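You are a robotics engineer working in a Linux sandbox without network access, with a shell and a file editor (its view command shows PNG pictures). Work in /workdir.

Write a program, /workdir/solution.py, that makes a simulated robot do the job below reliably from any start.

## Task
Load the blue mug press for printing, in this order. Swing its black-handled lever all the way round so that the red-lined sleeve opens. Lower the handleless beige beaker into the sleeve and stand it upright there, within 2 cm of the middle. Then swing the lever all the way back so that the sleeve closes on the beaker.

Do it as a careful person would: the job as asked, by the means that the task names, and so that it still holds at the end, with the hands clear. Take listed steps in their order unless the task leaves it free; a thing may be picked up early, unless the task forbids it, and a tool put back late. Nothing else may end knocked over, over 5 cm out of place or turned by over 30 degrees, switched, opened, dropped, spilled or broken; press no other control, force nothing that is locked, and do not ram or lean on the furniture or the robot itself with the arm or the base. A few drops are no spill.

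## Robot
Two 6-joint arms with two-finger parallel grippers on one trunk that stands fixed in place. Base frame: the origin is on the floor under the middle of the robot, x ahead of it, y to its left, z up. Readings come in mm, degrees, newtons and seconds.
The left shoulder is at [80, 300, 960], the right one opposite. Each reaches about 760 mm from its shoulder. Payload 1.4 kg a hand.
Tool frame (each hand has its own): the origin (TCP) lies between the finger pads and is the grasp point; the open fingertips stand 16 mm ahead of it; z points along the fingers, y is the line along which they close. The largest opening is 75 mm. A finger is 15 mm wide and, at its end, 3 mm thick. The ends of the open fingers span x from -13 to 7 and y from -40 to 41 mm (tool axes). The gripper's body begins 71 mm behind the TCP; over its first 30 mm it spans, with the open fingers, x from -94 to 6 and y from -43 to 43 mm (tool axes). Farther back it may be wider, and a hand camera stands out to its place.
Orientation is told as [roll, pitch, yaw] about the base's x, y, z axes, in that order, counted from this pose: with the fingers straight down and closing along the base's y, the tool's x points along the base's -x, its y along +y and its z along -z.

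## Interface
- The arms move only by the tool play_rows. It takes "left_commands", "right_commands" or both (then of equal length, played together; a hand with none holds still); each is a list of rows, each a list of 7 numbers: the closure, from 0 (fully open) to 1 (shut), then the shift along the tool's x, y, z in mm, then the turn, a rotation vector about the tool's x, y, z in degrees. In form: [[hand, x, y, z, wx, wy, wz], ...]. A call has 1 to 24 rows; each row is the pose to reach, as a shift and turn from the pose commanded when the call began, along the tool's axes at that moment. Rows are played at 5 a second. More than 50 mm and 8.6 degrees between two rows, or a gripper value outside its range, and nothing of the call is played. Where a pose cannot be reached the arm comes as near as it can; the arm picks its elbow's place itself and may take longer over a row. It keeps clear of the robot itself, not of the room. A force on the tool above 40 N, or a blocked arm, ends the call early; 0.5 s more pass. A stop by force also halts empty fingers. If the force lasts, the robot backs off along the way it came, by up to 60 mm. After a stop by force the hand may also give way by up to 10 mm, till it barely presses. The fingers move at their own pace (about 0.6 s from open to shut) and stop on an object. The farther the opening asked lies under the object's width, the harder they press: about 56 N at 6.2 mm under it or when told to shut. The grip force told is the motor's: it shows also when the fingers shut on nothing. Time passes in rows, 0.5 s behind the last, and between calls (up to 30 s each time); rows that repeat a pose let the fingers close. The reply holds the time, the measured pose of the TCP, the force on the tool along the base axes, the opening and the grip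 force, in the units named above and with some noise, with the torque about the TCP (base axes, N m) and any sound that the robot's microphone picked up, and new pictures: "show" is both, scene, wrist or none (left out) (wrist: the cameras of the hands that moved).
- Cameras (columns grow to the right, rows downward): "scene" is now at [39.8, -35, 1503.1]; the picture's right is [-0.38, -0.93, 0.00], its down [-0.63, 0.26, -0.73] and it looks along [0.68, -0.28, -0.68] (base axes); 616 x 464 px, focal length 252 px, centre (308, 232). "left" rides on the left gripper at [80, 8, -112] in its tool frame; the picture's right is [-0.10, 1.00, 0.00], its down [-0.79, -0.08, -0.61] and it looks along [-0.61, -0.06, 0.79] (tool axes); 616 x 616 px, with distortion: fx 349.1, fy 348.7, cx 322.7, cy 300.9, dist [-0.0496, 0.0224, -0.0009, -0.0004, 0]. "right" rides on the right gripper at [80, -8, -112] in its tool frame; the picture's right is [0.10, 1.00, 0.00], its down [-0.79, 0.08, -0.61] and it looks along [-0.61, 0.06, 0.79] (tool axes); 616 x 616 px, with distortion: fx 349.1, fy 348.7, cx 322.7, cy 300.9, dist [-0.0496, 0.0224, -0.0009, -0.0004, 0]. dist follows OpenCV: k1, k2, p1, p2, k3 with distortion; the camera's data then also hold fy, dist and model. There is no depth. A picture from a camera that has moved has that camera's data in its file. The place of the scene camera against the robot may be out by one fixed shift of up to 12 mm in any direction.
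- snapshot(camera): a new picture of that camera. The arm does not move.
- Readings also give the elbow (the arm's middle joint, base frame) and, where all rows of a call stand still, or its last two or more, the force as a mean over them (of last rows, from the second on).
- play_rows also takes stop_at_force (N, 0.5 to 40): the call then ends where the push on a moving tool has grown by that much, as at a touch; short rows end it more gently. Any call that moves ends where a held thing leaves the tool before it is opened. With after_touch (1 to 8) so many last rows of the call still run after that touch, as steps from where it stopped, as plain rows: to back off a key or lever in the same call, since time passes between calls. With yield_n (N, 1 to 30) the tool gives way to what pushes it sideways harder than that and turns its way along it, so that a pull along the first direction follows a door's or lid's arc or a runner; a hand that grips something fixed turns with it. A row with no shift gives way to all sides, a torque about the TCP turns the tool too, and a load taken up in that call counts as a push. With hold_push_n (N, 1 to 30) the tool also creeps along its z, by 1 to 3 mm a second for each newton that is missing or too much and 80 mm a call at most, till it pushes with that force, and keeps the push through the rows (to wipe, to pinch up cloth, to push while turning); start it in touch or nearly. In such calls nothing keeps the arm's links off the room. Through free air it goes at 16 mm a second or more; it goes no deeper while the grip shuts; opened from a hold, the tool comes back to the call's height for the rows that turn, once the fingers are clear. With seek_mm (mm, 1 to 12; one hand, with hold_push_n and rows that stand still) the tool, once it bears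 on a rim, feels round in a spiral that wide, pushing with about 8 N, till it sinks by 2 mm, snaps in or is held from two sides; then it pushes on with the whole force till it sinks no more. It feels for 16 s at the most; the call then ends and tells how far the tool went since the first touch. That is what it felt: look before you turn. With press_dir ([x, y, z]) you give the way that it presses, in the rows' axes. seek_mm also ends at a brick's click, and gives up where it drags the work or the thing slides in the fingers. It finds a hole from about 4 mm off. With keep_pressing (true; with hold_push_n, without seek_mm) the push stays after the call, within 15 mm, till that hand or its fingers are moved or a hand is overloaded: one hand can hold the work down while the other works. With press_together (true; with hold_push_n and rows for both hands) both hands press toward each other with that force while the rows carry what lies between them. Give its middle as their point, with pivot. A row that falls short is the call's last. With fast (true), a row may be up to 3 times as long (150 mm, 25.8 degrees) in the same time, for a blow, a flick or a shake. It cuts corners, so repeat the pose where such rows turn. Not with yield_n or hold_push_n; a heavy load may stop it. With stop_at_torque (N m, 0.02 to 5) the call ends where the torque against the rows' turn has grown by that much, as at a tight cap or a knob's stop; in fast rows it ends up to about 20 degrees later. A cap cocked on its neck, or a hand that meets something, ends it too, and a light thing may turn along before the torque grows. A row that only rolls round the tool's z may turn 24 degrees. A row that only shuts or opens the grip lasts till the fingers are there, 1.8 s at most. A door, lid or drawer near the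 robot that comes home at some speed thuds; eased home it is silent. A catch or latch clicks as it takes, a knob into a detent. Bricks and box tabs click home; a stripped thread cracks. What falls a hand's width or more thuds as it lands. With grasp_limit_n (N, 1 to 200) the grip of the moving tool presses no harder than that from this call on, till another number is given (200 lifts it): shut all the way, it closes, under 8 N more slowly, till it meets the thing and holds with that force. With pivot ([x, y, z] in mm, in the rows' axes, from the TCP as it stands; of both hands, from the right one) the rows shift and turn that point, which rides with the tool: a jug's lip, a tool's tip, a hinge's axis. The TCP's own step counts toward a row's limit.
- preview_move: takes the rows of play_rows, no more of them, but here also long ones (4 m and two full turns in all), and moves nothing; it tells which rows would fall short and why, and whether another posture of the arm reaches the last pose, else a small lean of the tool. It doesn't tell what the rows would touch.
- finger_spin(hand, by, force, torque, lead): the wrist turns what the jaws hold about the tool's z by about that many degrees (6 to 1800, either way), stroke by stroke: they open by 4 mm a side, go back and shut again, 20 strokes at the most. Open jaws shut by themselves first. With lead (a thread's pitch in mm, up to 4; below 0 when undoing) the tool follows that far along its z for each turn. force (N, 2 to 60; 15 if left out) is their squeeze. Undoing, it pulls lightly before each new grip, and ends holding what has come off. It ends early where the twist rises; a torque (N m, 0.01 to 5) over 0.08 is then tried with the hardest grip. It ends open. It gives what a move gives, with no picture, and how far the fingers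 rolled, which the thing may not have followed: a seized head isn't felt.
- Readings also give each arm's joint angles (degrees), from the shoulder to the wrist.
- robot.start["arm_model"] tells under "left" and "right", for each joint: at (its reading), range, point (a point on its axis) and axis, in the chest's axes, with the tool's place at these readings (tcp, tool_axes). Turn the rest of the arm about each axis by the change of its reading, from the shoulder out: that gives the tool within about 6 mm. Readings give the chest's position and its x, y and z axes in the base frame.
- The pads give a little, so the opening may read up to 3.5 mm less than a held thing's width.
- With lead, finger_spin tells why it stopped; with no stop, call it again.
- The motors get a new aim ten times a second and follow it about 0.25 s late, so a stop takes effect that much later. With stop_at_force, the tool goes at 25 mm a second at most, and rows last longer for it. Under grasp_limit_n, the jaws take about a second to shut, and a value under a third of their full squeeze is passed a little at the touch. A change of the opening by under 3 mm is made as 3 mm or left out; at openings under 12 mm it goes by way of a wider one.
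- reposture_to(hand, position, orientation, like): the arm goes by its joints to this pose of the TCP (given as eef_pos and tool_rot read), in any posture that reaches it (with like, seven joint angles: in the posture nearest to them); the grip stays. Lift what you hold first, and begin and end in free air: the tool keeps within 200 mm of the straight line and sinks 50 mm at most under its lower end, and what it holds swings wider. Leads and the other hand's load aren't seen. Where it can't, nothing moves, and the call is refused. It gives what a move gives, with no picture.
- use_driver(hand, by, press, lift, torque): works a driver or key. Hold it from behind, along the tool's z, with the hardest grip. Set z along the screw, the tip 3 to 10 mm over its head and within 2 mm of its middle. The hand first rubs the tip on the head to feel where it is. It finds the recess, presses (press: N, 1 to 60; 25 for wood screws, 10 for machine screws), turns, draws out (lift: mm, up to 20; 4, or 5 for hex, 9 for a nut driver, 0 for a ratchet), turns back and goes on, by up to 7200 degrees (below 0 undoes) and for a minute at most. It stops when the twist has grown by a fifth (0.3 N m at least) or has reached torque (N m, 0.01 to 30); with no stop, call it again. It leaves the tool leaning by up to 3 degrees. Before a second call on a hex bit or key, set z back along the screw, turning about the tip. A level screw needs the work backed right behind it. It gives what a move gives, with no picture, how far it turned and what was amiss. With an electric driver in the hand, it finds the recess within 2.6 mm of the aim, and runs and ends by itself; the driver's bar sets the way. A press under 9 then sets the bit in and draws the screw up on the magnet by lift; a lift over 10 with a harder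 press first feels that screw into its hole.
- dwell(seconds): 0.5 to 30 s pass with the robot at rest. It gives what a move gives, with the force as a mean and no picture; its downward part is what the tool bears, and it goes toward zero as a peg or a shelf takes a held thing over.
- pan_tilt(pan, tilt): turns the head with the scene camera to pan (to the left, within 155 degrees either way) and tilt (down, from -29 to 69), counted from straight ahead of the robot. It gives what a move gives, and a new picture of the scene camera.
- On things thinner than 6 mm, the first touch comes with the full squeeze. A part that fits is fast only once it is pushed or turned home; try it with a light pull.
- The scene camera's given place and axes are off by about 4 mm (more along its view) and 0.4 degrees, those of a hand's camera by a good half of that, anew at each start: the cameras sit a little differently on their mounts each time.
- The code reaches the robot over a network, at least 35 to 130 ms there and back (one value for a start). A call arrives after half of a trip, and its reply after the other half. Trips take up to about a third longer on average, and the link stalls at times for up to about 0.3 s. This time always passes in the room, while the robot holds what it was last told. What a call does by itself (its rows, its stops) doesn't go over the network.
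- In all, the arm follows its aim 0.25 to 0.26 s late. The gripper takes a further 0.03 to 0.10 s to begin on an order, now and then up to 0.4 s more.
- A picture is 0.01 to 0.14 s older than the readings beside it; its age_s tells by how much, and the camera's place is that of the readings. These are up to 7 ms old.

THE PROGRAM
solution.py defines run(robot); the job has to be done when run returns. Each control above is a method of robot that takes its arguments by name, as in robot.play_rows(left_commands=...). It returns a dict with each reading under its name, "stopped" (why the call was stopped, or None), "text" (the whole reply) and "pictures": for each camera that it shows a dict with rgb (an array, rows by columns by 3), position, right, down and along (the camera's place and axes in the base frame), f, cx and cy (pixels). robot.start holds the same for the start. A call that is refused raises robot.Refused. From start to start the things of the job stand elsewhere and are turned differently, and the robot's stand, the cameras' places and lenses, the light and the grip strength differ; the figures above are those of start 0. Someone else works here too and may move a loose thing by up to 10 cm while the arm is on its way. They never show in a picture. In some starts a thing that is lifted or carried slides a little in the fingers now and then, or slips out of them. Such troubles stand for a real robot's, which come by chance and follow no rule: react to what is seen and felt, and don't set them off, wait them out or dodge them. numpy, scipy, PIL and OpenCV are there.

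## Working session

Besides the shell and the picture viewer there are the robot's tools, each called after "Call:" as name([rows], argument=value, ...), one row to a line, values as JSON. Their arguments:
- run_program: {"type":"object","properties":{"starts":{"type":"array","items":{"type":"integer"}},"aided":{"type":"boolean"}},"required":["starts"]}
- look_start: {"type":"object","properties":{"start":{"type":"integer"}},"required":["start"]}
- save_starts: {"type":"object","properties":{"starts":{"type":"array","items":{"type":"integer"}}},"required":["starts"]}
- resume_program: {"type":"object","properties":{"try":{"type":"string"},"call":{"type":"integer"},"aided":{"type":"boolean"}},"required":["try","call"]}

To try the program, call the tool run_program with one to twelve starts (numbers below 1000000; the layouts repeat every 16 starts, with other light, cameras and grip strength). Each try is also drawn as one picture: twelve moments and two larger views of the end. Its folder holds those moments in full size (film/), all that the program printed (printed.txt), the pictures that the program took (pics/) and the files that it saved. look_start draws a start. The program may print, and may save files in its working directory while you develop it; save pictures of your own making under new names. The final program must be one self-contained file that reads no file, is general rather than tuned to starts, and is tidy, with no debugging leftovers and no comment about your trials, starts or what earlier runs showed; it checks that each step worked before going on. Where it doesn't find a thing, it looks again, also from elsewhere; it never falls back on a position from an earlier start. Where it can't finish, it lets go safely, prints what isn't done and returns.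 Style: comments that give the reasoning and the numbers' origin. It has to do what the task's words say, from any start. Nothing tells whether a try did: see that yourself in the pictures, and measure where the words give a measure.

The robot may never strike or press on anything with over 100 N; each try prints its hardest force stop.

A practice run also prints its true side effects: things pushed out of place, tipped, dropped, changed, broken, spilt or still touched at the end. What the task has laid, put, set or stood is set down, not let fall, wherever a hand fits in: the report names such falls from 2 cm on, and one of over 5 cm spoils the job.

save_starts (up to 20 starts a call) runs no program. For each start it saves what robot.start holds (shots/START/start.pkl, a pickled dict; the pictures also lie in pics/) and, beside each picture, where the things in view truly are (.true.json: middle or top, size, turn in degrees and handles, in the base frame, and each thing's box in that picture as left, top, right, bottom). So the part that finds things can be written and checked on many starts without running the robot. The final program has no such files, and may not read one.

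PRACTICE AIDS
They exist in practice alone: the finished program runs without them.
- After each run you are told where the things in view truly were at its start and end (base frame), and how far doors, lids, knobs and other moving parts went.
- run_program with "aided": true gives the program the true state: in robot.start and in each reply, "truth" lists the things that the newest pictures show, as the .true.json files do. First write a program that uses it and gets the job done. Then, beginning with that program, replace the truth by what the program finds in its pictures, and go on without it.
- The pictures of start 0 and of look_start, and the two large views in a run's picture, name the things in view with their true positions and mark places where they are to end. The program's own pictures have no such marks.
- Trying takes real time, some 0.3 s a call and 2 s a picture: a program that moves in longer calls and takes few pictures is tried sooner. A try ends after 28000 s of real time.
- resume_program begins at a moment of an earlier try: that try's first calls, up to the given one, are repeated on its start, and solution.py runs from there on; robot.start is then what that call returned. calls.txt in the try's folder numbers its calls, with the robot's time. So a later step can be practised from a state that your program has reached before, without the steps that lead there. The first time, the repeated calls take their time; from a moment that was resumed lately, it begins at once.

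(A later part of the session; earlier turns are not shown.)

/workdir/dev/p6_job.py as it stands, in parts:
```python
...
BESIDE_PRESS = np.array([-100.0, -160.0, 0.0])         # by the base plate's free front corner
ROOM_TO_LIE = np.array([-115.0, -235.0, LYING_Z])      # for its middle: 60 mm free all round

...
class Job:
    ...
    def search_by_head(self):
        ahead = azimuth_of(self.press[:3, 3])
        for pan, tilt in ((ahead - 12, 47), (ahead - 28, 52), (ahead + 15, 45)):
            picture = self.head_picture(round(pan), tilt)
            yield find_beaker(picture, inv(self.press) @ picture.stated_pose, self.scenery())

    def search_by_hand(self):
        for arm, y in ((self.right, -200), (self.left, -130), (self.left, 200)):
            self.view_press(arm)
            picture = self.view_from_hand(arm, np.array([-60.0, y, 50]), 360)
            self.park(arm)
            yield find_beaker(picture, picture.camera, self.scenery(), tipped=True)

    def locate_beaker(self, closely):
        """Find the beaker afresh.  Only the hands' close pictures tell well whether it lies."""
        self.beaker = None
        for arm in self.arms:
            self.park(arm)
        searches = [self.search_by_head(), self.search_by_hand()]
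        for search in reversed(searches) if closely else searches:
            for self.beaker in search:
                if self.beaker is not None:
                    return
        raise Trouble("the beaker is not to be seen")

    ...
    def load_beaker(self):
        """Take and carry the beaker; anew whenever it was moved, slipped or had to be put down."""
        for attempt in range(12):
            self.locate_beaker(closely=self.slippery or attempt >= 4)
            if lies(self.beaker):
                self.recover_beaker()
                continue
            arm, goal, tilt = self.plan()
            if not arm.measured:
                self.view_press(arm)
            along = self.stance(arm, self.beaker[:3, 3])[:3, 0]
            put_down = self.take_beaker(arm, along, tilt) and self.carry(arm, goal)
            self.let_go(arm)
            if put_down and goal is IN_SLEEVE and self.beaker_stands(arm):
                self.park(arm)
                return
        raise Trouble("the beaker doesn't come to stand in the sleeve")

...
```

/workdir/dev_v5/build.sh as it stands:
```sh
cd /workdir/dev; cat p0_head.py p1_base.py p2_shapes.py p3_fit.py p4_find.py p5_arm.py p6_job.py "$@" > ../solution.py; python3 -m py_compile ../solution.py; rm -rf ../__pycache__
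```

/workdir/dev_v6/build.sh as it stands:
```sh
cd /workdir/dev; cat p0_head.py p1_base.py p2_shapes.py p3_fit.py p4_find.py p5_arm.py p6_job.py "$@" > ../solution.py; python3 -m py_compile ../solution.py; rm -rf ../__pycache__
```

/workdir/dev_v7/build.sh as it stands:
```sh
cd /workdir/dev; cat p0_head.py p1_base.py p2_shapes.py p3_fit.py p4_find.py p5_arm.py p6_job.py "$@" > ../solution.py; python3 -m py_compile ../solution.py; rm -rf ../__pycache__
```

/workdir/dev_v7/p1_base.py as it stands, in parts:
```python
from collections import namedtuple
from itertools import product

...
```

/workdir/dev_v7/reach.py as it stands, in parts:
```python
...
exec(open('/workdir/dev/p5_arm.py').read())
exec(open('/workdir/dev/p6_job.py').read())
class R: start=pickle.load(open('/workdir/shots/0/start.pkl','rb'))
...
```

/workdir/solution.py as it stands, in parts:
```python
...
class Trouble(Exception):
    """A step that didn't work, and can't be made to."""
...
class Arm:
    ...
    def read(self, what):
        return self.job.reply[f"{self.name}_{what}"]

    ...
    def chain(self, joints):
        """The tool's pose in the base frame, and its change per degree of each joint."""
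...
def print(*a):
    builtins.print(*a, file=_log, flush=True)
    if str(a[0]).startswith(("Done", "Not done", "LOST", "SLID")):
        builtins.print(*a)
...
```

```bash
cd /workdir; awk '/LOST forced/{c++} c>=1' runs/042_start655/log.txt | grep -v "clamp" | cut -c1-210 | head -48; ls runs/042_start655/pics/*.png | tail -9 | xargs -n1 basename | tr '\n' ' '
```

```text
LOST forced toward 79
   right t 89.0 n 10 at [ -89.  -235.4  152.8] lag [ 0.7  1.9  0.8 -3.2  0.2 -9.9] q [ 21.8  12.4  97.5  20.6 144.8 -10.6] F [-3.3, -1.7, -3.1] w 3.0 52.8  
   right t 90.8 n 6 at [-101.9 -218.1  188.9] lag [-0.3  1.1  0.2  2.6 -0.5 -8.3] q [ 25.4  11.6  90.7  31.  148.8  -6.9] F [0.3, -2.0, -1.7] w 22.0 0.1  
   right t 92.2 n 4 at [-101.8 -218.   189. ] lag [-0.3  1.1  0.2  2.6 -0.4 -8.1] q [ 25.5  11.6  90.6  31.  148.8  -6.9] F [0.3, 0.1, -1.7] w 22.0 0.1  
   right t 95.1 n 12 at [-127.  -195.   251.2] lag [-0.2  0.9  0.2  2.6  0.3 -6.4] q [ 30.5  12.5  74.4  52.7 152.3   0.6] F [0.3, -1.5, -2.7] w 22.0 0.1  
   right t 99.1 n 17 at [-278.1 -321.2  207. ] lag [-0.2 -0.1  0.2  3.  -0.4  1.7] q [-16.3 -16.7  94.4  67.4  86.5  -5.4] F [1.9, 0.0, 2.0] w 22.0 0.0  
   right t 103.3 n 18 at [-134.3  -32.3  232.7] lag [-0.  -0.3  0.  -0.9 -1.6  1.7] q [31.2 22.6 49.1 65.1 93.8  0.9] F [-1.2, -0.9, -0.7] w 22.0 0.1  
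   look right 111/116 err [ -1.7   7.3  -1.8   7.8 -22.8 -16.3] new [-0.2  0.1  0.   0.9 -0.5  1. ] sd [0.5 0.4 0.4 1.8 2.1 1.8] True
   right t 107.0 n 14 at [-209.1 -203.6  235. ] lag [-0.3  0.7  0.4 -0.4  3.  -1.8] q [11.5 -8.  83.7 61.9 94.5  2.1] F [3.0, 0.9, 2.2] w 22.0 0.0  
   look right 61/73 err [  1.1   7.5  -1.4   3.9 -13.4 -15.3] new [ 0.3  0.1  0.3 -0.5  1.9  0.1] sd [0.5 0.5 0.5 2.8 2.6 2.5] True
   right t 110.3 n 12 at [-279.9 -318.5  205.7] lag [-0.3 -0.1  0.   1.8  0.1 -0.1] q [-16.2 -17.2  95.1  67.   86.6  -5.2] F [2.4, -0.5, 2.2] w 22.0 0.1  
   CANDS standing []
   CANDS lying [(98, 101, 0.97, [-32.0, -197.0, 34.0], 71), (95, 100, 0.95, [-31.0, -197.0, 33.0], 69), (91, 99, 0.92, [-22.0, -194.0, 28.0], 75)]
beaker at [ -48.7 -246.9   32.3] middle [ 573. -254.  917.] lean 88.0 az 71.0
      TRUE bisque beaker [569.0, -244.0, 912.0] 88 None
SLID: RIGHTING None az 71.0 [ -32. -197.   34.]
SLID: SWING right (15, 98)
   right t 123.1 n 18 at [-132.1  -33.   232.3] lag [ 0.  -0.3 -0.1  1.3 -2.4  1.4] q [31.  22.3 49.9 64.3 93.5  0.9] F [-3.4, -2.9, -5.1] w 74.9 0.0  
   look right 116/118 err [ -1.6   7.3  -1.8   8.1 -22.8 -16.2] new [-0.  -0.   0.   0.3 -0.1  0.3] sd [0.3 0.3 0.3 1.  1.2 1. ] True
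   right t 126.7 n 14 at [-165.4 -239.   191. ] lag [-0.1  0.6  0.3  1.  -0.1 -2.4] q [ 4.1 -3.3 90.3 50.4 93.6  0.7] F [1.9, 0.0, 2.2] w 74.9 0.1  
   look right 46/53 err [  2.    7.5  -1.4   3.8  -9.7 -16.3] new [-0.   0.1  0.   1.5  2.7  0.1] sd [0.4 0.4 0.4 2.1 2.3 2. ] True
   right t 131.4 n 19 at [ -39.2 -260.2   77.2] lag [-0.2 -4.1 -0.1 14.2  1.3  5.6] q [  0.   45.4  43.8  74.6  77.2 -72.8] F [-11.3, 1.1, -6.7] w 74.9 0.1  
   look right 4/5 err [  1.7   7.7  -2.5  -3.4 -13.6  -9.2] new [ 0.  -0.   0.   0.1  0.2  0.2] sd [0.7 0.6 0.6 4.5 4.9 3.4] False
   beaker 131 136 foot [ -45.4 -250.3   32.7] lean 88.0
      TRUE bisque beaker [569.0, -244.0, 912.0] 88 None
   right t 133.5 n 6 at [ -17.2 -265.1   81. ] lag [ -0.1 -11.4  -0.2  44.1   0.1  15.6] q [ -0.7  47.8  39.2  72.9  76.8 -73.6] F [-13.4, 2.5, -8.2] w 74.9 0.0  
   right t 134.5 n 2 at [ -17.3 -267.4   79.2] lag [ -0.3 -12.   -0.5  48.9  -2.6  15. ] q [ -0.8  48.3  38.6  73.4  77.1 -73.6] F [4.8, -0.7, 0.6] w 74.9 0.2  
   right t 136.7 n 8 at [ -48.9 -256.2   51.5] lag [-0.7 -2.5  0.3  8.9 -2.7  5.7] q [  0.6  47.3  46.1  74.9  77.5 -72.9] F [0.7, 0.2, 0.8] w 74.9 0.1  
   right t 138.4 n 6 at [ -54.8 -249.2   36.1] lag [-0.6  0.   0.1 -0.1 -2.5  2.1] q [  1.3  48.   48.4  73.8  77.2 -71.5] F [0.0, -0.5, 0.7] w 74.9 0.0  
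   right t 140.2 n 6 at [ -53.2 -248.7   33.1] lag [-0.6  1.5 -0.2 -6.9 -4.3  0.9] q [  1.3  47.5  49.9  72.2  77.1 -71.4] F [6.2, -0.4, 2.9] w 74.9 0.1  
   right t 141.2 n 2 at [ -47.8 -248.2   34.6] lag [-0.5  1.9 -0.3 -8.9 -5.8  2.4] q [  1.3  47.4  49.7  71.1  77.  -71.5] F [3.7, -0.9, 3.4] w 74.9 0.1  
   right t 142.1 n 2 at [ -47.6 -248.    34. ] lag [ -0.4   2.4  -0.5 -11.6  -7.    3. ] q [  1.4  47.3  50.   70.8  77.1 -71.4] F [-5.1, -1.4, 0.4] w 74.9 0.1  
   right t 148.3 n 4 at [ -36.2 -242.8   32. ] lag [ 0.4 -0.2 -0.2 -0.4 -1.6  2.3] q [  1.7  47.4  50.5  67.7  76.2 -71.2] F [2.6, 0.2, 1.3] w 0.0 40.7 stopped in row 3 (right hand): the held thing left the too
   right t 150.3 n 4 at [ -33.7 -243.5   31.9] lag [-0.1 -0.6 -0.1  2.4 -0.8  0.3] q [  1.6  47.3  50.6  67.   76.4 -71.2] F [0.5, -0.9, 0.1] w 74.9 0.0  
   right t 152.4 n 8 at [ -47.3 -258.7   65.8] lag [-0.4  0.4 -0.1  0.5  1.5 -6.6] q [ -0.2  45.6  45.9  74.9  76.1 -73. ] F [-1.4, 0.9, -2.6] w 74.9 0.0  
   right t 157.0 n 20 at [-280.5 -315.8  205.6] lag [-0.2  0.5  0.8  0.2  0.8 -0.5] q [-16.2 -17.   94.9  67.8  86.2  -6. ] F [2.0, 0.3, 3.2] w 74.9 0.0  
   right t 161.2 n 18 at [-132.5  -31.3  233.6] lag [ 0.1 -0.4  0.   0.8 -0.6  2.7] q [31.3 22.4 49.7 64.4 93.6  1. ] F [-4.4, -3.6, -5.3] w 74.9 0.0  
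   look right 115/119 err [ -1.7   7.3  -1.8   8.2 -22.9 -16.1] new [ 0.  -0.  -0.   0.2 -0.1  0.2] sd [0.2 0.2 0.2 0.8 1.  0.9] True
   right t 164.7 n 14 at [-209.  -205.8  234.3] lag [-0.3  0.5  0.3 -0.3  0.8 -2.4] q [10.7 -8.5 84.5 61.2 94.4  1.5] F [2.3, 1.3, 1.3] w 74.9 0.0  
   look right 50/66 err [  1.2   7.5  -1.5   4.2 -12.4 -15.7] new [ 0.   0.  -0.  -0.1 -0.  -0.3] sd [0.3 0.3 0.3 1.4 1.7 1.8] True
   right t 167.9 n 12 at [-278.  -315.4  206.5] lag [-0.3 -0.   0.3  2.7  1.3  0.9] q [-15.8 -16.9  94.8  67.2  86.8  -5.2] F [2.3, 0.6, 2.7] w 74.9 0.0  
   CANDS standing []
   CANDS lying [(122, 129, 0.95, [-60.0, -175.0, 35.0], 174), (122, 129, 0.95, [-59.0, -175.0, 34.0], 174), (121, 128, 0.95, [-61.0, -175.0, 35.0], 174)]
beaker at [  -7.9 -180.5   31.9] middle [ 544. -232.  918.] lean 87.0 az 174.0
      TRUE bisque beaker [541.0, -222.0, 912.0] 88 None
SLID: RIGHTING None az 174.0 [ -60. -175.   35.]
Not done: stand the beaker in the sleeve, close the sleeve on it (the beaker lies on its side where no hand can take it).
049_right.png 054_right.png 066_right.png 069_right.png 073_right.png 075_right.png 078_right.png 094_right.png 096_right.png 
```

```bash
cd /workdir; python3 - <<'EOF'
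p='dev/p6_job.py'; s=open(p).read()
s=s.replace("# for its middle: 60 mm free all round","# its middle, to turn it 60 mm clear of the plate")
old=s[s.index("        searches = [self.search_by_head()"):s.index('        raise Trouble("the beaker is not to be seen")')]
new='''        by_head, by_hand = self.search_by_head(), self.search_by_hand()
        for found in chain(by_hand, by_head) if closely else chain(by_head, by_hand):
            if found is not None:
                self.beaker = found
                return
'''
s=s.replace(old,new)
s=s.replace('''"""Take and carry the beaker; anew whenever it was moved, slipped or had to be put down."""''','''"""Take and carry the beaker; anew whenever it was moved, slipped, fell over or was put down."""''')
open(p,'w').write(s)
p='dev/p0_head.py'; s=open(p).read()
print(s)
p='dev/p1_base.py'; s=open(p).read()
s=s.replace("from itertools import product","from itertools import chain, product")
open(p,'w').write(s)
EOF
sh dev/build.sh; grep -n -i "debug\|truth\|pickle\|open(" solution.py; awk 'length>110' solution.py; wc -l solution.py; python3 -m pyflakes solution.py 2>&1 | head; grep -n "chain" solution.py; sed -n '/# A beaker that has fallen over/,/# The whole/p' solution.py
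```

```text
"""Load the mug press: open its sleeve, stand the beaker in it, and close it again.

The cameras give no depth and the hands are not where the motors read them, so
every pose comes from fitting known outlines to pictures: the press is the
landmark for the hands, and lever and beaker are measured against the hand that
takes them.  The beaker is wider than the gripper opens and is carried by its wall.
"""

1399 solution.py
python3.13: No module named pyflakes
9:from itertools import chain, product
594:    def chain(self, joints):
612:            tool, slopes = self.chain(joints)
626:        tool, slopes = self.chain(joints)
747:            poses = [self.command] + [self.chain(joints)[0] for joints in way]
1044:        for found in chain(by_hand, by_head) if closely else chain(by_head, by_hand):
    # A beaker that has fallen over ------------------------------------------

    def has_room(self, hand):
        """Whether a hand there keeps 10 mm off bench and press, and over what may stand behind."""
        points = apply(hand, HAND_BULK)
        lever = np.vstack([cloud for cloud, _ in placed(lever_pose(self.lever), LEVER)])
        for cloud in [lever] + [cloud for cloud, _ in PRESS]:
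            if np.all((points > cloud.min(0) - 10) & (points < cloud.max(0) + 10), axis=1).any():
                return False
        behind = points[:, 0] > apply(self.beaker, BEAKER_SKIN)[:, 0].max() + 10
        return np.all(points[:, 2] > np.where(behind, BEAKER_HEIGHT, 10))

    def may_go(self, arm, hands):
        return all(map(self.has_room, hands)) and all(arm.reaches(hand, 30) for hand in hands)

    def righting(self, arm, beaker):
        """Poses that turn a lying beaker upright beside the press, its lowest point kept low."""
        middle = beaker @ BEAKER_MIDDLE
        change = change_between(middle, self.stance(arm, BESIDE_PRESS) @ BEAKER_MIDDLE)
        way = [nudged(middle, share * change) @ inv(BEAKER_MIDDLE) for share in np.linspace(0, 1, 7)]
        return [shifted(place, (LOW - apply(place, BEAKER_SKIN)[:, 2].min()) * UP) for place in way]

    def plan_righting(self):
        """Arm, direction, tilt and wall of a pinch from which the lying beaker is stood up, or None.

        The same pinch may be set anywhere round the rim; the middle of a range
        of places that work leaves something to spare.
        """
        def works(arm, along, tilt, wall):
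            beaker, grasp = facing(self.beaker, along), pinch(tilt, wall)
            hands = [beaker @ shifted(grasp, offset) for offset in (0, OVER_RIM, FIRST_LOOK)]
            hands += [shifted(hands[-1], 80 * UP)] + [place @ grasp for place in self.righting(arm, beaker)]
            return self.may_go(arm, hands)

        alongs = [turn(spin * self.beaker[:3, 2]) @ -UP for spin in range(-80, 81, 8)]
        for tilt, arm, wall in product((52, 60, 68, 42), self.arms, (RIGHT_WALL, LEFT_WALL)):
            good = [along for along in alongs if works(arm, along, tilt, wall)]
            if len(good) >= 2:
                return arm, good[len(good) // 2], tilt, wall
        return None

    def stand_up(self, arm, along, tilt, wall):
        """Take the lying beaker by its wall and stand it beside the press."""
        self.view_press(arm)
        first = facing(self.beaker, along) @ shifted(pinch(tilt, wall), FIRST_LOOK)
        arm.travel(arm.aim(shifted(first, 80 * UP)))  # the wrist turns far, so well over the bench
        if self.take_beaker(arm, along, tilt, wall):
            self.beaker = facing(self.beaker, along)
            hold = inv(arm.tool()) @ self.beaker
            arm.follow(*(place @ inv(hold) for place in self.righting(arm, self.beaker)), step=12)
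            if self.still_holds(arm, hold):
                self.set_down(arm, self.below())
        self.let_go(arm)

    def swing(self, tilt, goal):
        """Tool poses that lead the lying beaker by its foot until its rim faces an azimuth.

        The pads take its last 15 mm, where it is 12 mm narrower than they open,
        and lift it a little; its rim slides on the bench.
        """
        azimuth, middle = azimuth_of(self.beaker[:3, 2]), self.beaker @ BEAKER_MIDDLE
        grasp = pose(hand_axes(azimuth, tilt), apply(self.beaker, (0, 0, 4)))
        change = np.r_[0, 0, goal - azimuth, ROOM_TO_LIE - middle[:3, 3]]
        swung = [nudged(middle, share * change) @ inv(middle) @ grasp for share in (0.1, 0.4, 0.7, 1)]
        return [grasp] + [pose(hand[:3, :3], at_height(hand[:3, 3], LYING_Z + 5)) for hand in swung]

    def plan_swing(self):
        """Arm, tilt and goal of a swing.

        From 80 degrees to the left on, a hand gets at the rim; a shorter swing
        at least brings the beaker to where a second one can go that far.
        """
        for goal, tilt, arm in product((105, 98, 91, 84, 60), (30, 15, 42, 3), self.arms):
            hands = self.swing(tilt, goal)
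            if self.may_go(arm, [hands[-1] @ OFF_FOOT, hands[0] @ OFF_FOOT] + hands):
                return arm, tilt, goal
        raise Trouble("the beaker lies on its side where no hand can take it")

    def swing_round(self, arm, tilt, goal):
        """Take the lying beaker by its foot, turn it on the bench, and let go again."""
        arm.set_opening(75)
        self.view_press(arm)
        self.view_from_hand(arm, self.beaker[:3, 3])
        arm.travel(arm.aim(self.swing(tilt, goal)[0] @ OFF_FOOT))
        if self.see_beaker(arm, spread(3, 2, 4, 6, 6)):
            grasp, *swung = self.swing(tilt, goal)
            arm.approach(grasp @ OFF_FOOT, (0.8, 0.8))
            arm.approach(grasp, (0.6, 0.7, 0.8, 0.8, 0.8))
            if arm.grip(0, grasp_limit_n=20) > 45:  # the tapered foot is 54 mm wide at least
                arm.follow(*swung, step=12)
            arm.grip(75)
            arm.glide([arm.command @ OFF_FOOT], step=15)

    def recover_beaker(self):
        """Stand the beaker up; if its rim faces away from both hands, turn it round first."""
        righting = self.plan_righting()
        if righting:
            self.stand_up(*righting)
        else:
            self.swing_round(*self.plan_swing())

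    # The whole --------------------------------------------------------------
```

```bash
cd /workdir; sed -i 's/self\.chain(/self.forward(/; s/def chain(/def forward(/' dev/p5_arm.py; sh dev/build.sh; grep -n "chain\|forward(" solution.py; awk 'length>110' solution.py; python3 - <<'EOF'
import ast,re,collections
s=open('/workdir/solution.py').read(); t=ast.parse(s)
names=[n.name for n in ast.walk(t) if isinstance(n,(ast.FunctionDef,ast.ClassDef))]+[x.id for n in t.body if isinstance(n,ast.Assign) for tg in n.targets for x in ast.walk(tg) if isinstance(x,ast.Name)]
print('unused:',[n for n in names if len(re.findall(r'\b'+n+r'\b',s))<2])
EOF
cp solution.py dev/solution_043.py; md5sum solution.py; rm -rf dev_v8; mkdir dev_v8; cp dev/p*.py dev/build.sh dev_v8/
```

```text
9:from itertools import chain, product
594:    def forward(self, joints):
612:            tool, slopes = self.forward(joints)
626:        tool, slopes = self.forward(joints)
747:            poses = [self.command] + [self.forward(joints)[0] for joints in way]
1044:        for found in chain(by_hand, by_head) if closely else chain(by_head, by_hand):
unused: ['run']
8d275e9609530275577da630daa4e175  solution.py
```

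Call:
run_program(starts=[704,705,706,707,708,709,710,711])

```text
start 704: the program ran to its end; ended at 170 s after 92 calls; force stops 0; side effects: none; picture: runs/043_start704/film.png
truly, at the start (base frame, mm): mug press clamp middle [528.0, 8.0, 974.0], turned to 58.0 degrees (shut 0.0, open 58.0); bisque beaker middle [528.0, -220.0, 933.0], turned -39.0 degrees; mug press cradle top [598.0, 0.0, 904.0], turned -90.0 degrees; hardboard place mat middle [513.0, 280.0, 886.0], turned -87.0 degrees; hardboard place mat middle [513.0, 280.0, 882.0], turned -90.0 degrees; heat press heat dial middle [599.0, 465.0, 922.0], turned to 0.0 degrees (shut 0.0, open 180.0); transfer card middle [678.0, 280.0, 883.0], turned -93.0 degrees; transfer card middle [678.0, 280.0, 881.0], turned -90.0 degrees; screen bench fourth unit top drawer middle [617.0, 407.0, 741.0], slid to 0.0 (shut 0.0, open 380.0); mug with transfer middle [668.0, -247.0, 927.0], turned -90.0 degrees; mug press jaw middle [573.0, 4.0, 949.0], turned to -0.0 degrees (shut 0.0, open 14.0); screen bench fourth unit second drawer middle [617.0, 407.0, 595.0], slid to 0.0 (shut 0.0, open 380.0); heat press middle [698.0, 625.0, 947.0], turned -90.0 degrees; mug press middle [633.0, 0.0, 960.0], turned -90.0 degrees; screen bench fifth unit door middle [449.0, -162.0, 466.0], turned to 0.0 degrees (shut 0.0, open 95.0)
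truly, at the end (base frame, mm): mug press clamp middle [528.0, 8.0, 974.0], turned to 57.9 degrees (shut 0.0, open 58.0); bisque beaker middle [605.0, 3.0, 958.0], turned -50.0 degrees; mug press cradle top [598.0, 0.0, 904.0], turned -90.0 degrees; hardboard place mat middle [513.0, 280.0, 886.0], turned -87.0 degrees; hardboard place mat middle [513.0, 280.0, 882.0], turned -90.0 degrees; heat press power switch middle [631.0, 480.0, 1015.0], turned to -24.0 degrees (shut -24.0, open 24.0); heat press heat dial middle [599.0, 465.0, 922.0], turned to 0.0 degrees (shut 0.0, open 180.0); mug with transfer middle [668.0, -247.0, 927.0], turned -90.0 degrees; transfer card middle [678.0, 280.0, 883.0], turned -93.0 degrees; transfer card middle [678.0, 280.0, 881.0], turned -90.0 degrees
truly, parts that move: mug press clamp turns from 0 (shut) to 58 (open) degrees: 58 at the start, -0 to 58 on the way, 57.9 at the end; heat press heat dial turns from 0 (shut) to 180 (open) degrees: 0 at the start, 0 to 0 on the way, 0 at the end; screen bench fourth unit top drawer slides from 0 (shut) to 380 (open) mm: 0 at the start, 0 to 0 on the way, 0 at the end; mug press jaw turns from 0 (shut) to 14 (open) degrees: -0 at the start, -0 to 2.9 on the way, 2.8 at the end; screen bench fourth unit second drawer slides from 0 (shut) to 380 (open) mm: 0 at the start, 0 to 0 on the way, 0 at the end; screen bench fifth unit door turns from 0 (shut) to 95 (open) degrees: 0 at the start, 0 to 0 on the way, 0 at the end; mug press power switch turns from -24 (shut) to 24 (open) degrees: -24 at the start, -24 to -24 on the way, -24 at the end; heat press power switch turns from -24 (shut) to 24 (open) degrees: -24 at the start, -24 to -24 on the way, -24 at the end
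Done: the beaker stands in the closed sleeve, 9 mm from its middle.

start 705: the program ran to its end; ended at 174 s after 94 calls; force stops 0; side effects: none; picture: runs/043_start705/film.png
truly, at the start (base frame, mm): mug press clamp middle [528.0, -42.0, 974.0], turned to 58.0 degrees (shut 0.0, open 58.0); bisque beaker middle [560.0, -301.0, 933.0], turned 76.0 degrees; mug press cradle top [598.0, -50.0, 904.0], turned -90.0 degrees; hardboard place mat middle [513.0, 230.0, 886.0], turned -87.0 degrees; hardboard place mat middle [513.0, 230.0, 882.0], turned -90.0 degrees; heat press heat dial middle [599.0, 415.0, 922.0], turned to 0.0 degrees (shut 0.0, open 180.0); screen bench fourth unit top drawer middle [617.0, 357.0, 741.0], slid to 0.0 (shut 0.0, open 380.0); mug with transfer middle [668.0, -297.0, 927.0], turned -90.0 degrees; transfer card middle [678.0, 230.0, 883.0], turned -93.0 degrees; transfer card middle [678.0, 230.0, 881.0], turned -90.0 degrees; mug press jaw middle [573.0, -46.0, 949.0], turned to -0.0 degrees (shut 0.0, open 14.0); screen bench fourth unit second drawer middle [617.0, 357.0, 595.0], slid to 0.0 (shut 0.0, open 380.0); mug press middle [633.0, -50.0, 960.0], turned -90.0 degrees; heat press middle [698.0, 575.0, 947.0], turned -90.0 degrees; screen bench fifth unit door middle [449.0, -212.0, 466.0], turned to 0.0 degrees (shut 0.0, open 95.0)
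truly, at the end (base frame, mm): mug press clamp middle [528.0, -42.0, 974.0], turned to 57.9 degrees (shut 0.0, open 58.0); bisque beaker middle [605.0, -47.0, 958.0], turned 71.0 degrees; mug press cradle top [598.0, -50.0, 904.0], turned -90.0 degrees; hardboard place mat middle [513.0, 230.0, 886.0], turned -87.0 degrees; hardboard place mat middle [513.0, 230.0, 882.0], turned -90.0 degrees; heat press power switch middle [631.0, 430.0, 1015.0], turned to -24.0 degrees (shut -24.0, open 24.0); heat press heat dial middle [599.0, 415.0, 922.0], turned to 0.0 degrees (shut 0.0, open 180.0); mug with transfer middle [668.0, -297.0, 927.0], turned -90.0 degrees; transfer card middle [678.0, 230.0, 883.0], turned -93.0 degrees; mug press jaw middle [570.0, -46.0, 949.0], turned to 2.7 degrees (shut 0.0, open 14.0); transfer card middle [678.0, 230.0, 881.0], turned -90.0 degrees; heat press middle [698.0, 575.0, 947.0], turned -90.0 degrees
truly, parts that move: mug press clamp turns from 0 (shut) to 58 (open) degrees: 58 at the start, -0 to 58 on the way, 57.9 at the end; heat press heat dial turns from 0 (shut) to 180 (open) degrees: 0 at the start, 0 to 0 on the way, 0 at the end; screen bench fourth unit top drawer slides from 0 (shut) to 380 (open) mm: 0 at the start, 0 to 0 on the way, 0 at the end; mug press jaw turns from 0 (shut) to 14 (open) degrees: -0 at the start, -0 to 2.8 on the way, 2.7 at the end; screen bench fourth unit second drawer slides from 0 (shut) to 380 (open) mm: 0 at the start, 0 to 0 on the way, 0 at the end; screen bench fifth unit door turns from 0 (shut) to 95 (open) degrees: 0 at the start, 0 to 0 on the way, 0 at the end; heat press hot plate slides from 0 (shut) to 14 (open) mm: -0 at the start, -0 to -0 on the way, -0 at the end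; heat press power switch turns from -24 (shut) to 24 (open) degrees: -24 at the start, -24 to -24 on the way, -24 at the end
Done: the beaker stands in the closed sleeve, 7 mm from its middle.

start 706: the program ran to its end; ended at 161 s after 83 calls; force stops 0; side effects: none; picture: runs/043_start706/film.png
truly, at the start (base frame, mm): mug press clamp middle [528.0, 58.0, 974.0], turned to 58.0 degrees (shut 0.0, open 58.0); bisque beaker middle [462.0, -243.0, 933.0], turned 117.0 degrees; mug press cradle top [598.0, 50.0, 904.0], turned -90.0 degrees; hardboard place mat middle [513.0, 330.0, 886.0], turned -87.0 degrees; hardboard place mat middle [513.0, 330.0, 882.0], turned -90.0 degrees; transfer card middle [678.0, 330.0, 883.0], turned -93.0 degrees; transfer card middle [678.0, 330.0, 881.0], turned -90.0 degrees; screen bench fourth unit top drawer middle [617.0, 457.0, 741.0], slid to 0.0 (shut 0.0, open 380.0); mug press jaw middle [573.0, 54.0, 949.0], turned to -0.0 degrees (shut 0.0, open 14.0); mug with transfer middle [668.0, -197.0, 927.0], turned -90.0 degrees; mug press middle [633.0, 50.0, 960.0], turned -90.0 degrees; screen bench fourth unit second drawer middle [617.0, 457.0, 595.0], slid to 0.0 (shut 0.0, open 380.0)
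truly, at the end (base frame, mm): mug press clamp middle [528.0, 58.0, 974.0], turned to 57.9 degrees (shut 0.0, open 58.0); bisque beaker middle [605.0, 53.0, 958.0], turned 126.0 degrees; hardboard place mat middle [513.0, 330.0, 886.0], turned -87.0 degrees; hardboard place mat middle [513.0, 330.0, 882.0], turned -90.0 degrees; heat press power switch middle [631.0, 530.0, 1015.0], turned to -24.0 degrees (shut -24.0, open 24.0); heat press heat dial middle [599.0, 515.0, 922.0], turned to 0.0 degrees (shut 0.0, open 180.0); transfer card middle [678.0, 330.0, 883.0], turned -93.0 degrees; transfer card middle [678.0, 330.0, 881.0], turned -90.0 degrees; mug press jaw middle [570.0, 55.0, 949.0], turned to 3.1 degrees (shut 0.0, open 14.0); mug with transfer middle [668.0, -197.0, 927.0], turned -90.0 degrees
truly, parts that move: mug press clamp turns from 0 (shut) to 58 (open) degrees: 58 at the start, -0 to 58 on the way, 57.9 at the end; screen bench fourth unit top drawer slides from 0 (shut) to 380 (open) mm: 0 at the start, 0 to 0 on the way, 0 at the end; mug press jaw turns from 0 (shut) to 14 (open) degrees: -0 at the start, -0 to 3.3 on the way, 3.1 at the end; screen bench fourth unit second drawer slides from 0 (shut) to 380 (open) mm: 0 at the start, 0 to 0 on the way, 0 at the end; heat press heat dial turns from 0 (shut) to 180 (open) degrees: 0 at the start, 0 to 0 on the way, 0 at the end; mug press power switch turns from -24 (shut) to 24 (open) degrees: -24 at the start, -24 to -24 on the way, -24 at the end; heat press power switch turns from -24 (shut) to 24 (open) degrees: -24 at the start, -24 to -24 on the way, -24 at the end
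Done: the beaker stands in the closed sleeve, 8 mm from its middle.

start 707: the program ran to its end; ended at 165 s after 87 calls; force stops 0; side effects: none; picture: runs/043_start707/film.png
truly, at the start (base frame, mm): mug press clamp middle [528.0, 8.0, 974.0], turned to 58.0 degrees (shut 0.0, open 58.0); bisque beaker middle [451.0, -224.0, 933.0], turned -79.0 degrees; mug press cradle top [598.0, 0.0, 904.0], turned -90.0 degrees; hardboard place mat middle [513.0, 280.0, 886.0], turned -87.0 degrees; hardboard place mat middle [513.0, 280.0, 882.0], turned -90.0 degrees; heat press heat dial middle [599.0, 465.0, 922.0], turned to 0.0 degrees (shut 0.0, open 180.0); transfer card middle [678.0, 280.0, 883.0], turned -93.0 degrees; transfer card middle [678.0, 280.0, 881.0], turned -90.0 degrees; screen bench fourth unit top drawer middle [617.0, 407.0, 741.0], slid to 0.0 (shut 0.0, open 380.0); heat press power switch middle [631.0, 480.0, 1015.0], turned to -24.0 degrees (shut -24.0, open 24.0); mug press jaw middle [573.0, 4.0, 949.0], turned to -0.0 degrees (shut 0.0, open 14.0); mug with transfer middle [668.0, -247.0, 927.0], turned -90.0 degrees; screen bench fourth unit second drawer middle [617.0, 407.0, 595.0], slid to 0.0 (shut 0.0, open 380.0); mug press middle [633.0, 0.0, 960.0], turned -90.0 degrees; heat press middle [698.0, 625.0, 947.0], turned -90.0 degrees
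truly, at the end (base frame, mm): mug press clamp middle [528.0, 8.0, 974.0], turned to 57.9 degrees (shut 0.0, open 58.0); bisque beaker middle [605.0, 3.0, 958.0], turned -110.0 degrees; mug press cradle top [598.0, 0.0, 904.0], turned -90.0 degrees; hardboard place mat middle [513.0, 280.0, 886.0], turned -87.0 degrees; hardboard place mat middle [513.0, 280.0, 882.0], turned -90.0 degrees; heat press power switch middle [631.0, 480.0, 1015.0], turned to -24.0 degrees (shut -24.0, open 24.0); heat press heat dial middle [599.0, 465.0, 922.0], turned to 0.0 degrees (shut 0.0, open 180.0); mug with transfer middle [668.0, -247.0, 927.0], turned -90.0 degrees; transfer card middle [678.0, 280.0, 883.0], turned -93.0 degrees; transfer card middle [678.0, 280.0, 881.0], turned -90.0 degrees
truly, parts that move: mug press clamp turns from 0 (shut) to 58 (open) degrees: 58 at the start, -0 to 58 on the way, 57.9 at the end; heat press heat dial turns from 0 (shut) to 180 (open) degrees: 0 at the start, 0 to 0 on the way, 0 at the end; screen bench fourth unit top drawer slides from 0 (shut) to 380 (open) mm: 0 at the start, 0 to 0 on the way, 0 at the end; heat press power switch turns from -24 (shut) to 24 (open) degrees: -24 at the start, -24 to -24 on the way, -24 at the end; mug press jaw turns from 0 (shut) to 14 (open) degrees: -0 at the start, -0 to 2.9 on the way, 2.8 at the end; screen bench fourth unit second drawer slides from 0 (shut) to 380 (open) mm: 0 at the start, 0 to 0 on the way, 0 at the end; mug press power switch turns from -24 (shut) to 24 (open) degrees: -24 at the start, -24 to -24 on the way, -24 at the end
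Done: the beaker stands in the closed sleeve, 9 mm from its middle.

start 708: the program ran to its end; ended at 155 s after 82 calls; force stops 0; side effects: none; picture: runs/043_start708/film.png
truly, at the start (base frame, mm): mug press clamp middle [528.0, 58.0, 974.0], turned to 58.0 degrees (shut 0.0, open 58.0); bisque beaker middle [532.0, -163.0, 933.0], turned -40.0 degrees; mug press cradle top [598.0, 50.0, 904.0], turned -90.0 degrees; hardboard place mat middle [513.0, 330.0, 886.0], turned -87.0 degrees; hardboard place mat middle [513.0, 330.0, 882.0], turned -90.0 degrees; transfer card middle [678.0, 330.0, 883.0], turned -93.0 degrees; mug with transfer middle [668.0, -197.0, 927.0], turned -90.0 degrees; screen bench fourth unit top drawer middle [617.0, 457.0, 741.0], slid to 0.0 (shut 0.0, open 380.0); mug press jaw middle [573.0, 54.0, 949.0], turned to -0.0 degrees (shut 0.0, open 14.0); heat press power switch middle [631.0, 530.0, 1015.0], turned to -24.0 degrees (shut -24.0, open 24.0); mug press middle [633.0, 50.0, 960.0], turned -90.0 degrees; screen bench fourth unit second drawer middle [617.0, 457.0, 595.0], slid to 0.0 (shut 0.0, open 380.0)
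truly, at the end (base frame, mm): mug press clamp middle [528.0, 58.0, 974.0], turned to 57.9 degrees (shut 0.0, open 58.0); bisque beaker middle [607.0, 52.0, 958.0], turned -4.0 degrees; hardboard place mat middle [513.0, 330.0, 886.0], turned -87.0 degrees; hardboard place mat middle [513.0, 330.0, 882.0], turned -90.0 degrees; heat press heat dial middle [599.0, 515.0, 922.0], turned to 0.0 degrees (shut 0.0, open 180.0); heat press power switch middle [631.0, 530.0, 1015.0], turned to -24.0 degrees (shut -24.0, open 24.0); transfer card middle [678.0, 330.0, 883.0], turned -93.0 degrees; transfer card middle [678.0, 330.0, 881.0], turned -90.0 degrees; mug press jaw middle [571.0, 54.0, 949.0], turned to 2.1 degrees (shut 0.0, open 14.0); mug with transfer middle [668.0, -197.0, 927.0], turned -90.0 degrees
truly, parts that move: mug press clamp turns from 0 (shut) to 58 (open) degrees: 58 at the start, -0 to 58 on the way, 57.9 at the end; screen bench fourth unit top drawer slides from 0 (shut) to 380 (open) mm: 0 at the start, 0 to 0 on the way, 0 at the end; mug press jaw turns from 0 (shut) to 14 (open) degrees: -0 at the start, -0 to 2.2 on the way, 2.1 at the end; heat press power switch turns from -24 (shut) to 24 (open) degrees: -24 at the start, -24 to -24 on the way, -24 at the end; screen bench fourth unit second drawer slides from 0 (shut) to 380 (open) mm: 0 at the start, 0 to 0 on the way, 0 at the end; heat press heat dial turns from 0 (shut) to 180 (open) degrees: 0 at the start, 0 to 0 on the way, 0 at the end; mug press power switch turns from -24 (shut) to 24 (open) degrees: -24 at the start, -24 to -24 on the way, -24 at the end
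Done: the beaker stands in the closed sleeve, 9 mm from its middle.

start 709: the program ran to its end; ended at 175 s after 92 calls; force stops 0; side effects: none; picture: runs/043_start709/film.png
truly, at the start (base frame, mm): mug press clamp middle [578.0, 158.0, 974.0], turned to 58.0 degrees (shut 0.0, open 58.0); bisque beaker middle [560.0, -136.0, 933.0], turned 95.0 degrees; hardboard place mat middle [563.0, 430.0, 886.0], turned -87.0 degrees; hardboard place mat middle [563.0, 430.0, 882.0], turned -90.0 degrees; mug press jaw middle [623.0, 154.0, 949.0], turned to -0.0 degrees (shut 0.0, open 14.0); transfer card middle [728.0, 430.0, 883.0], turned -93.0 degrees; transfer card middle [728.0, 430.0, 881.0], turned -90.0 degrees; mug press middle [683.0, 150.0, 960.0], turned -90.0 degrees; mug with transfer middle [718.0, -97.0, 927.0], turned -90.0 degrees; screen bench fourth unit top drawer middle [667.0, 557.0, 741.0], slid to 0.0 (shut 0.0, open 380.0)
truly, at the end (base frame, mm): mug press clamp middle [578.0, 158.0, 974.0], turned to 57.9 degrees (shut 0.0, open 58.0); bisque beaker middle [657.0, 153.0, 958.0], turned 115.0 degrees; hardboard place mat middle [563.0, 430.0, 886.0], turned -87.0 degrees; hardboard place mat middle [563.0, 430.0, 882.0], turned -90.0 degrees; mug press jaw middle [621.0, 154.0, 949.0], turned to 2.1 degrees (shut 0.0, open 14.0)
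truly, parts that move: mug press clamp turns from 0 (shut) to 58 (open) degrees: 58 at the start, -0 to 58 on the way, 57.9 at the end; mug press jaw turns from 0 (shut) to 14 (open) degrees: -0 at the start, -0 to 2.2 on the way, 2.1 at the end; screen bench fourth unit top drawer slides from 0 (shut) to 380 (open) mm: 0 at the start, 0 to 0 on the way, 0 at the end; mug press power switch turns from -24 (shut) to 24 (open) degrees: -24 at the start, -24 to -24 on the way, -24 at the end; heat press heat dial turns from 0 (shut) to 180 (open) degrees: 0 at the start, 0 to 0 on the way, 0 at the end
Done: the beaker stands in the closed sleeve, 9 mm from its middle.

start 710: the program ran to its end; ended at 198 s after 114 calls; force stops 0; side effects: none; picture: runs/043_start710/film.png
truly, at the start (base frame, mm): mug press clamp middle [528.0, 58.0, 974.0], turned to 58.0 degrees (shut 0.0, open 58.0); bisque beaker middle [548.0, -207.0, 933.0], turned 11.0 degrees; mug press cradle top [598.0, 50.0, 904.0], turned -90.0 degrees; hardboard place mat middle [513.0, 330.0, 886.0], turned -87.0 degrees; hardboard place mat middle [513.0, 330.0, 882.0], turned -90.0 degrees; transfer card middle [678.0, 330.0, 883.0], turned -93.0 degrees; transfer card middle [678.0, 330.0, 881.0], turned -90.0 degrees; mug with transfer middle [668.0, -197.0, 927.0], turned -90.0 degrees; screen bench fourth unit top drawer middle [617.0, 457.0, 741.0], slid to 0.0 (shut 0.0, open 380.0); mug press jaw middle [573.0, 54.0, 949.0], turned to -0.0 degrees (shut 0.0, open 14.0); mug press middle [633.0, 50.0, 960.0], turned -90.0 degrees; screen bench fourth unit second drawer middle [617.0, 457.0, 595.0], slid to 0.0 (shut 0.0, open 380.0)
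truly, at the end (base frame, mm): mug press clamp middle [528.0, 58.0, 974.0], turned to 57.9 degrees (shut 0.0, open 58.0); bisque beaker middle [607.0, 52.0, 959.0], turned 56.0 degrees; hardboard place mat middle [513.0, 330.0, 886.0], turned -87.0 degrees; hardboard place mat middle [513.0, 330.0, 882.0], turned -90.0 degrees; heat press power switch middle [631.0, 530.0, 1015.0], turned to -24.0 degrees (shut -24.0, open 24.0); heat press heat dial middle [599.0, 515.0, 922.0], turned to 0.0 degrees (shut 0.0, open 180.0); transfer card middle [678.0, 330.0, 883.0], turned -93.0 degrees; transfer card middle [678.0, 330.0, 881.0], turned -90.0 degrees; mug press jaw middle [571.0, 54.0, 949.0], turned to 2.1 degrees (shut 0.0, open 14.0); mug with transfer middle [668.0, -197.0, 927.0], turned -90.0 degrees
truly, parts that move: mug press clamp turns from 0 (shut) to 58 (open) degrees: 58 at the start, -0 to 58 on the way, 57.9 at the end; screen bench fourth unit top drawer slides from 0 (shut) to 380 (open) mm: 0 at the start, 0 to 0 on the way, 0 at the end; mug press jaw turns from 0 (shut) to 14 (open) degrees: -0 at the start, -0 to 2.2 on the way, 2.1 at the end; screen bench fourth unit second drawer slides from 0 (shut) to 380 (open) mm: 0 at the start, 0 to 0 on the way, 0 at the end; heat press power switch turns from -24 (shut) to 24 (open) degrees: -24 at the start, -24 to -24 on the way, -24 at the end; heat press heat dial turns from 0 (shut) to 180 (open) degrees: 0 at the start, 0 to 0 on the way, 0 at the end; mug press power switch turns from -24 (shut) to 24 (open) degrees: -24 at the start, -24 to -24 on the way, -24 at the end
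Done: the beaker stands in the closed sleeve, 9 mm from its middle.

start 711: the program ran to its end; ended at 229 s after 123 calls; force stops 0; side effects: none; picture: runs/043_start711/film.png
truly, at the start (base frame, mm): mug press clamp middle [578.0, 158.0, 974.0], turned to 58.0 degrees (shut 0.0, open 58.0); bisque beaker middle [572.0, -141.0, 933.0], turned -2.0 degrees; mug press cradle top [648.0, 150.0, 904.0], turned -90.0 degrees; hardboard place mat middle [563.0, 430.0, 886.0], turned -87.0 degrees; hardboard place mat middle [563.0, 430.0, 882.0], turned -90.0 degrees; mug press jaw middle [623.0, 154.0, 949.0], turned to -0.0 degrees (shut 0.0, open 14.0); transfer card middle [728.0, 430.0, 883.0], turned -93.0 degrees; transfer card middle [728.0, 430.0, 881.0], turned -90.0 degrees; mug press middle [683.0, 150.0, 960.0], turned -90.0 degrees; mug with transfer middle [718.0, -97.0, 927.0], turned -90.0 degrees; screen bench fourth unit top drawer middle [667.0, 557.0, 741.0], slid to 0.0 (shut 0.0, open 380.0)
truly, at the end (base frame, mm): mug press clamp middle [578.0, 158.0, 974.0], turned to 57.9 degrees (shut 0.0, open 58.0); bisque beaker middle [657.0, 153.0, 959.0], turned 55.0 degrees; hardboard place mat middle [563.0, 430.0, 886.0], turned -87.0 degrees; hardboard place mat middle [563.0, 430.0, 882.0], turned -90.0 degrees; mug press jaw middle [621.0, 154.0, 949.0], turned to 2.1 degrees (shut 0.0, open 14.0); heat press heat dial middle [649.0, 615.0, 922.0], turned to 0.0 degrees (shut 0.0, open 180.0)
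truly, parts that move: mug press clamp turns from 0 (shut) to 58 (open) degrees: 58 at the start, -0 to 58 on the way, 57.9 at the end; mug press jaw turns from 0 (shut) to 14 (open) degrees: -0 at the start, -0 to 2.2 on the way, 2.1 at the end; screen bench fourth unit top drawer slides from 0 (shut) to 380 (open) mm: 0 at the start, 0 to 0 on the way, 0 at the end; mug press power switch turns from -24 (shut) to 24 (open) degrees: -24 at the start, -24 to -24 on the way, -24 at the end; heat press power switch turns from -24 (shut) to 24 (open) degrees: -24 at the start, -24 to -24 on the way, -24 at the end; heat press heat dial turns from 0 (shut) to 180 (open) degrees: 0 at the start, 0 to 0 on the way, 0 at the end
Done: the beaker stands in the closed sleeve, 9 mm from its middle.
```

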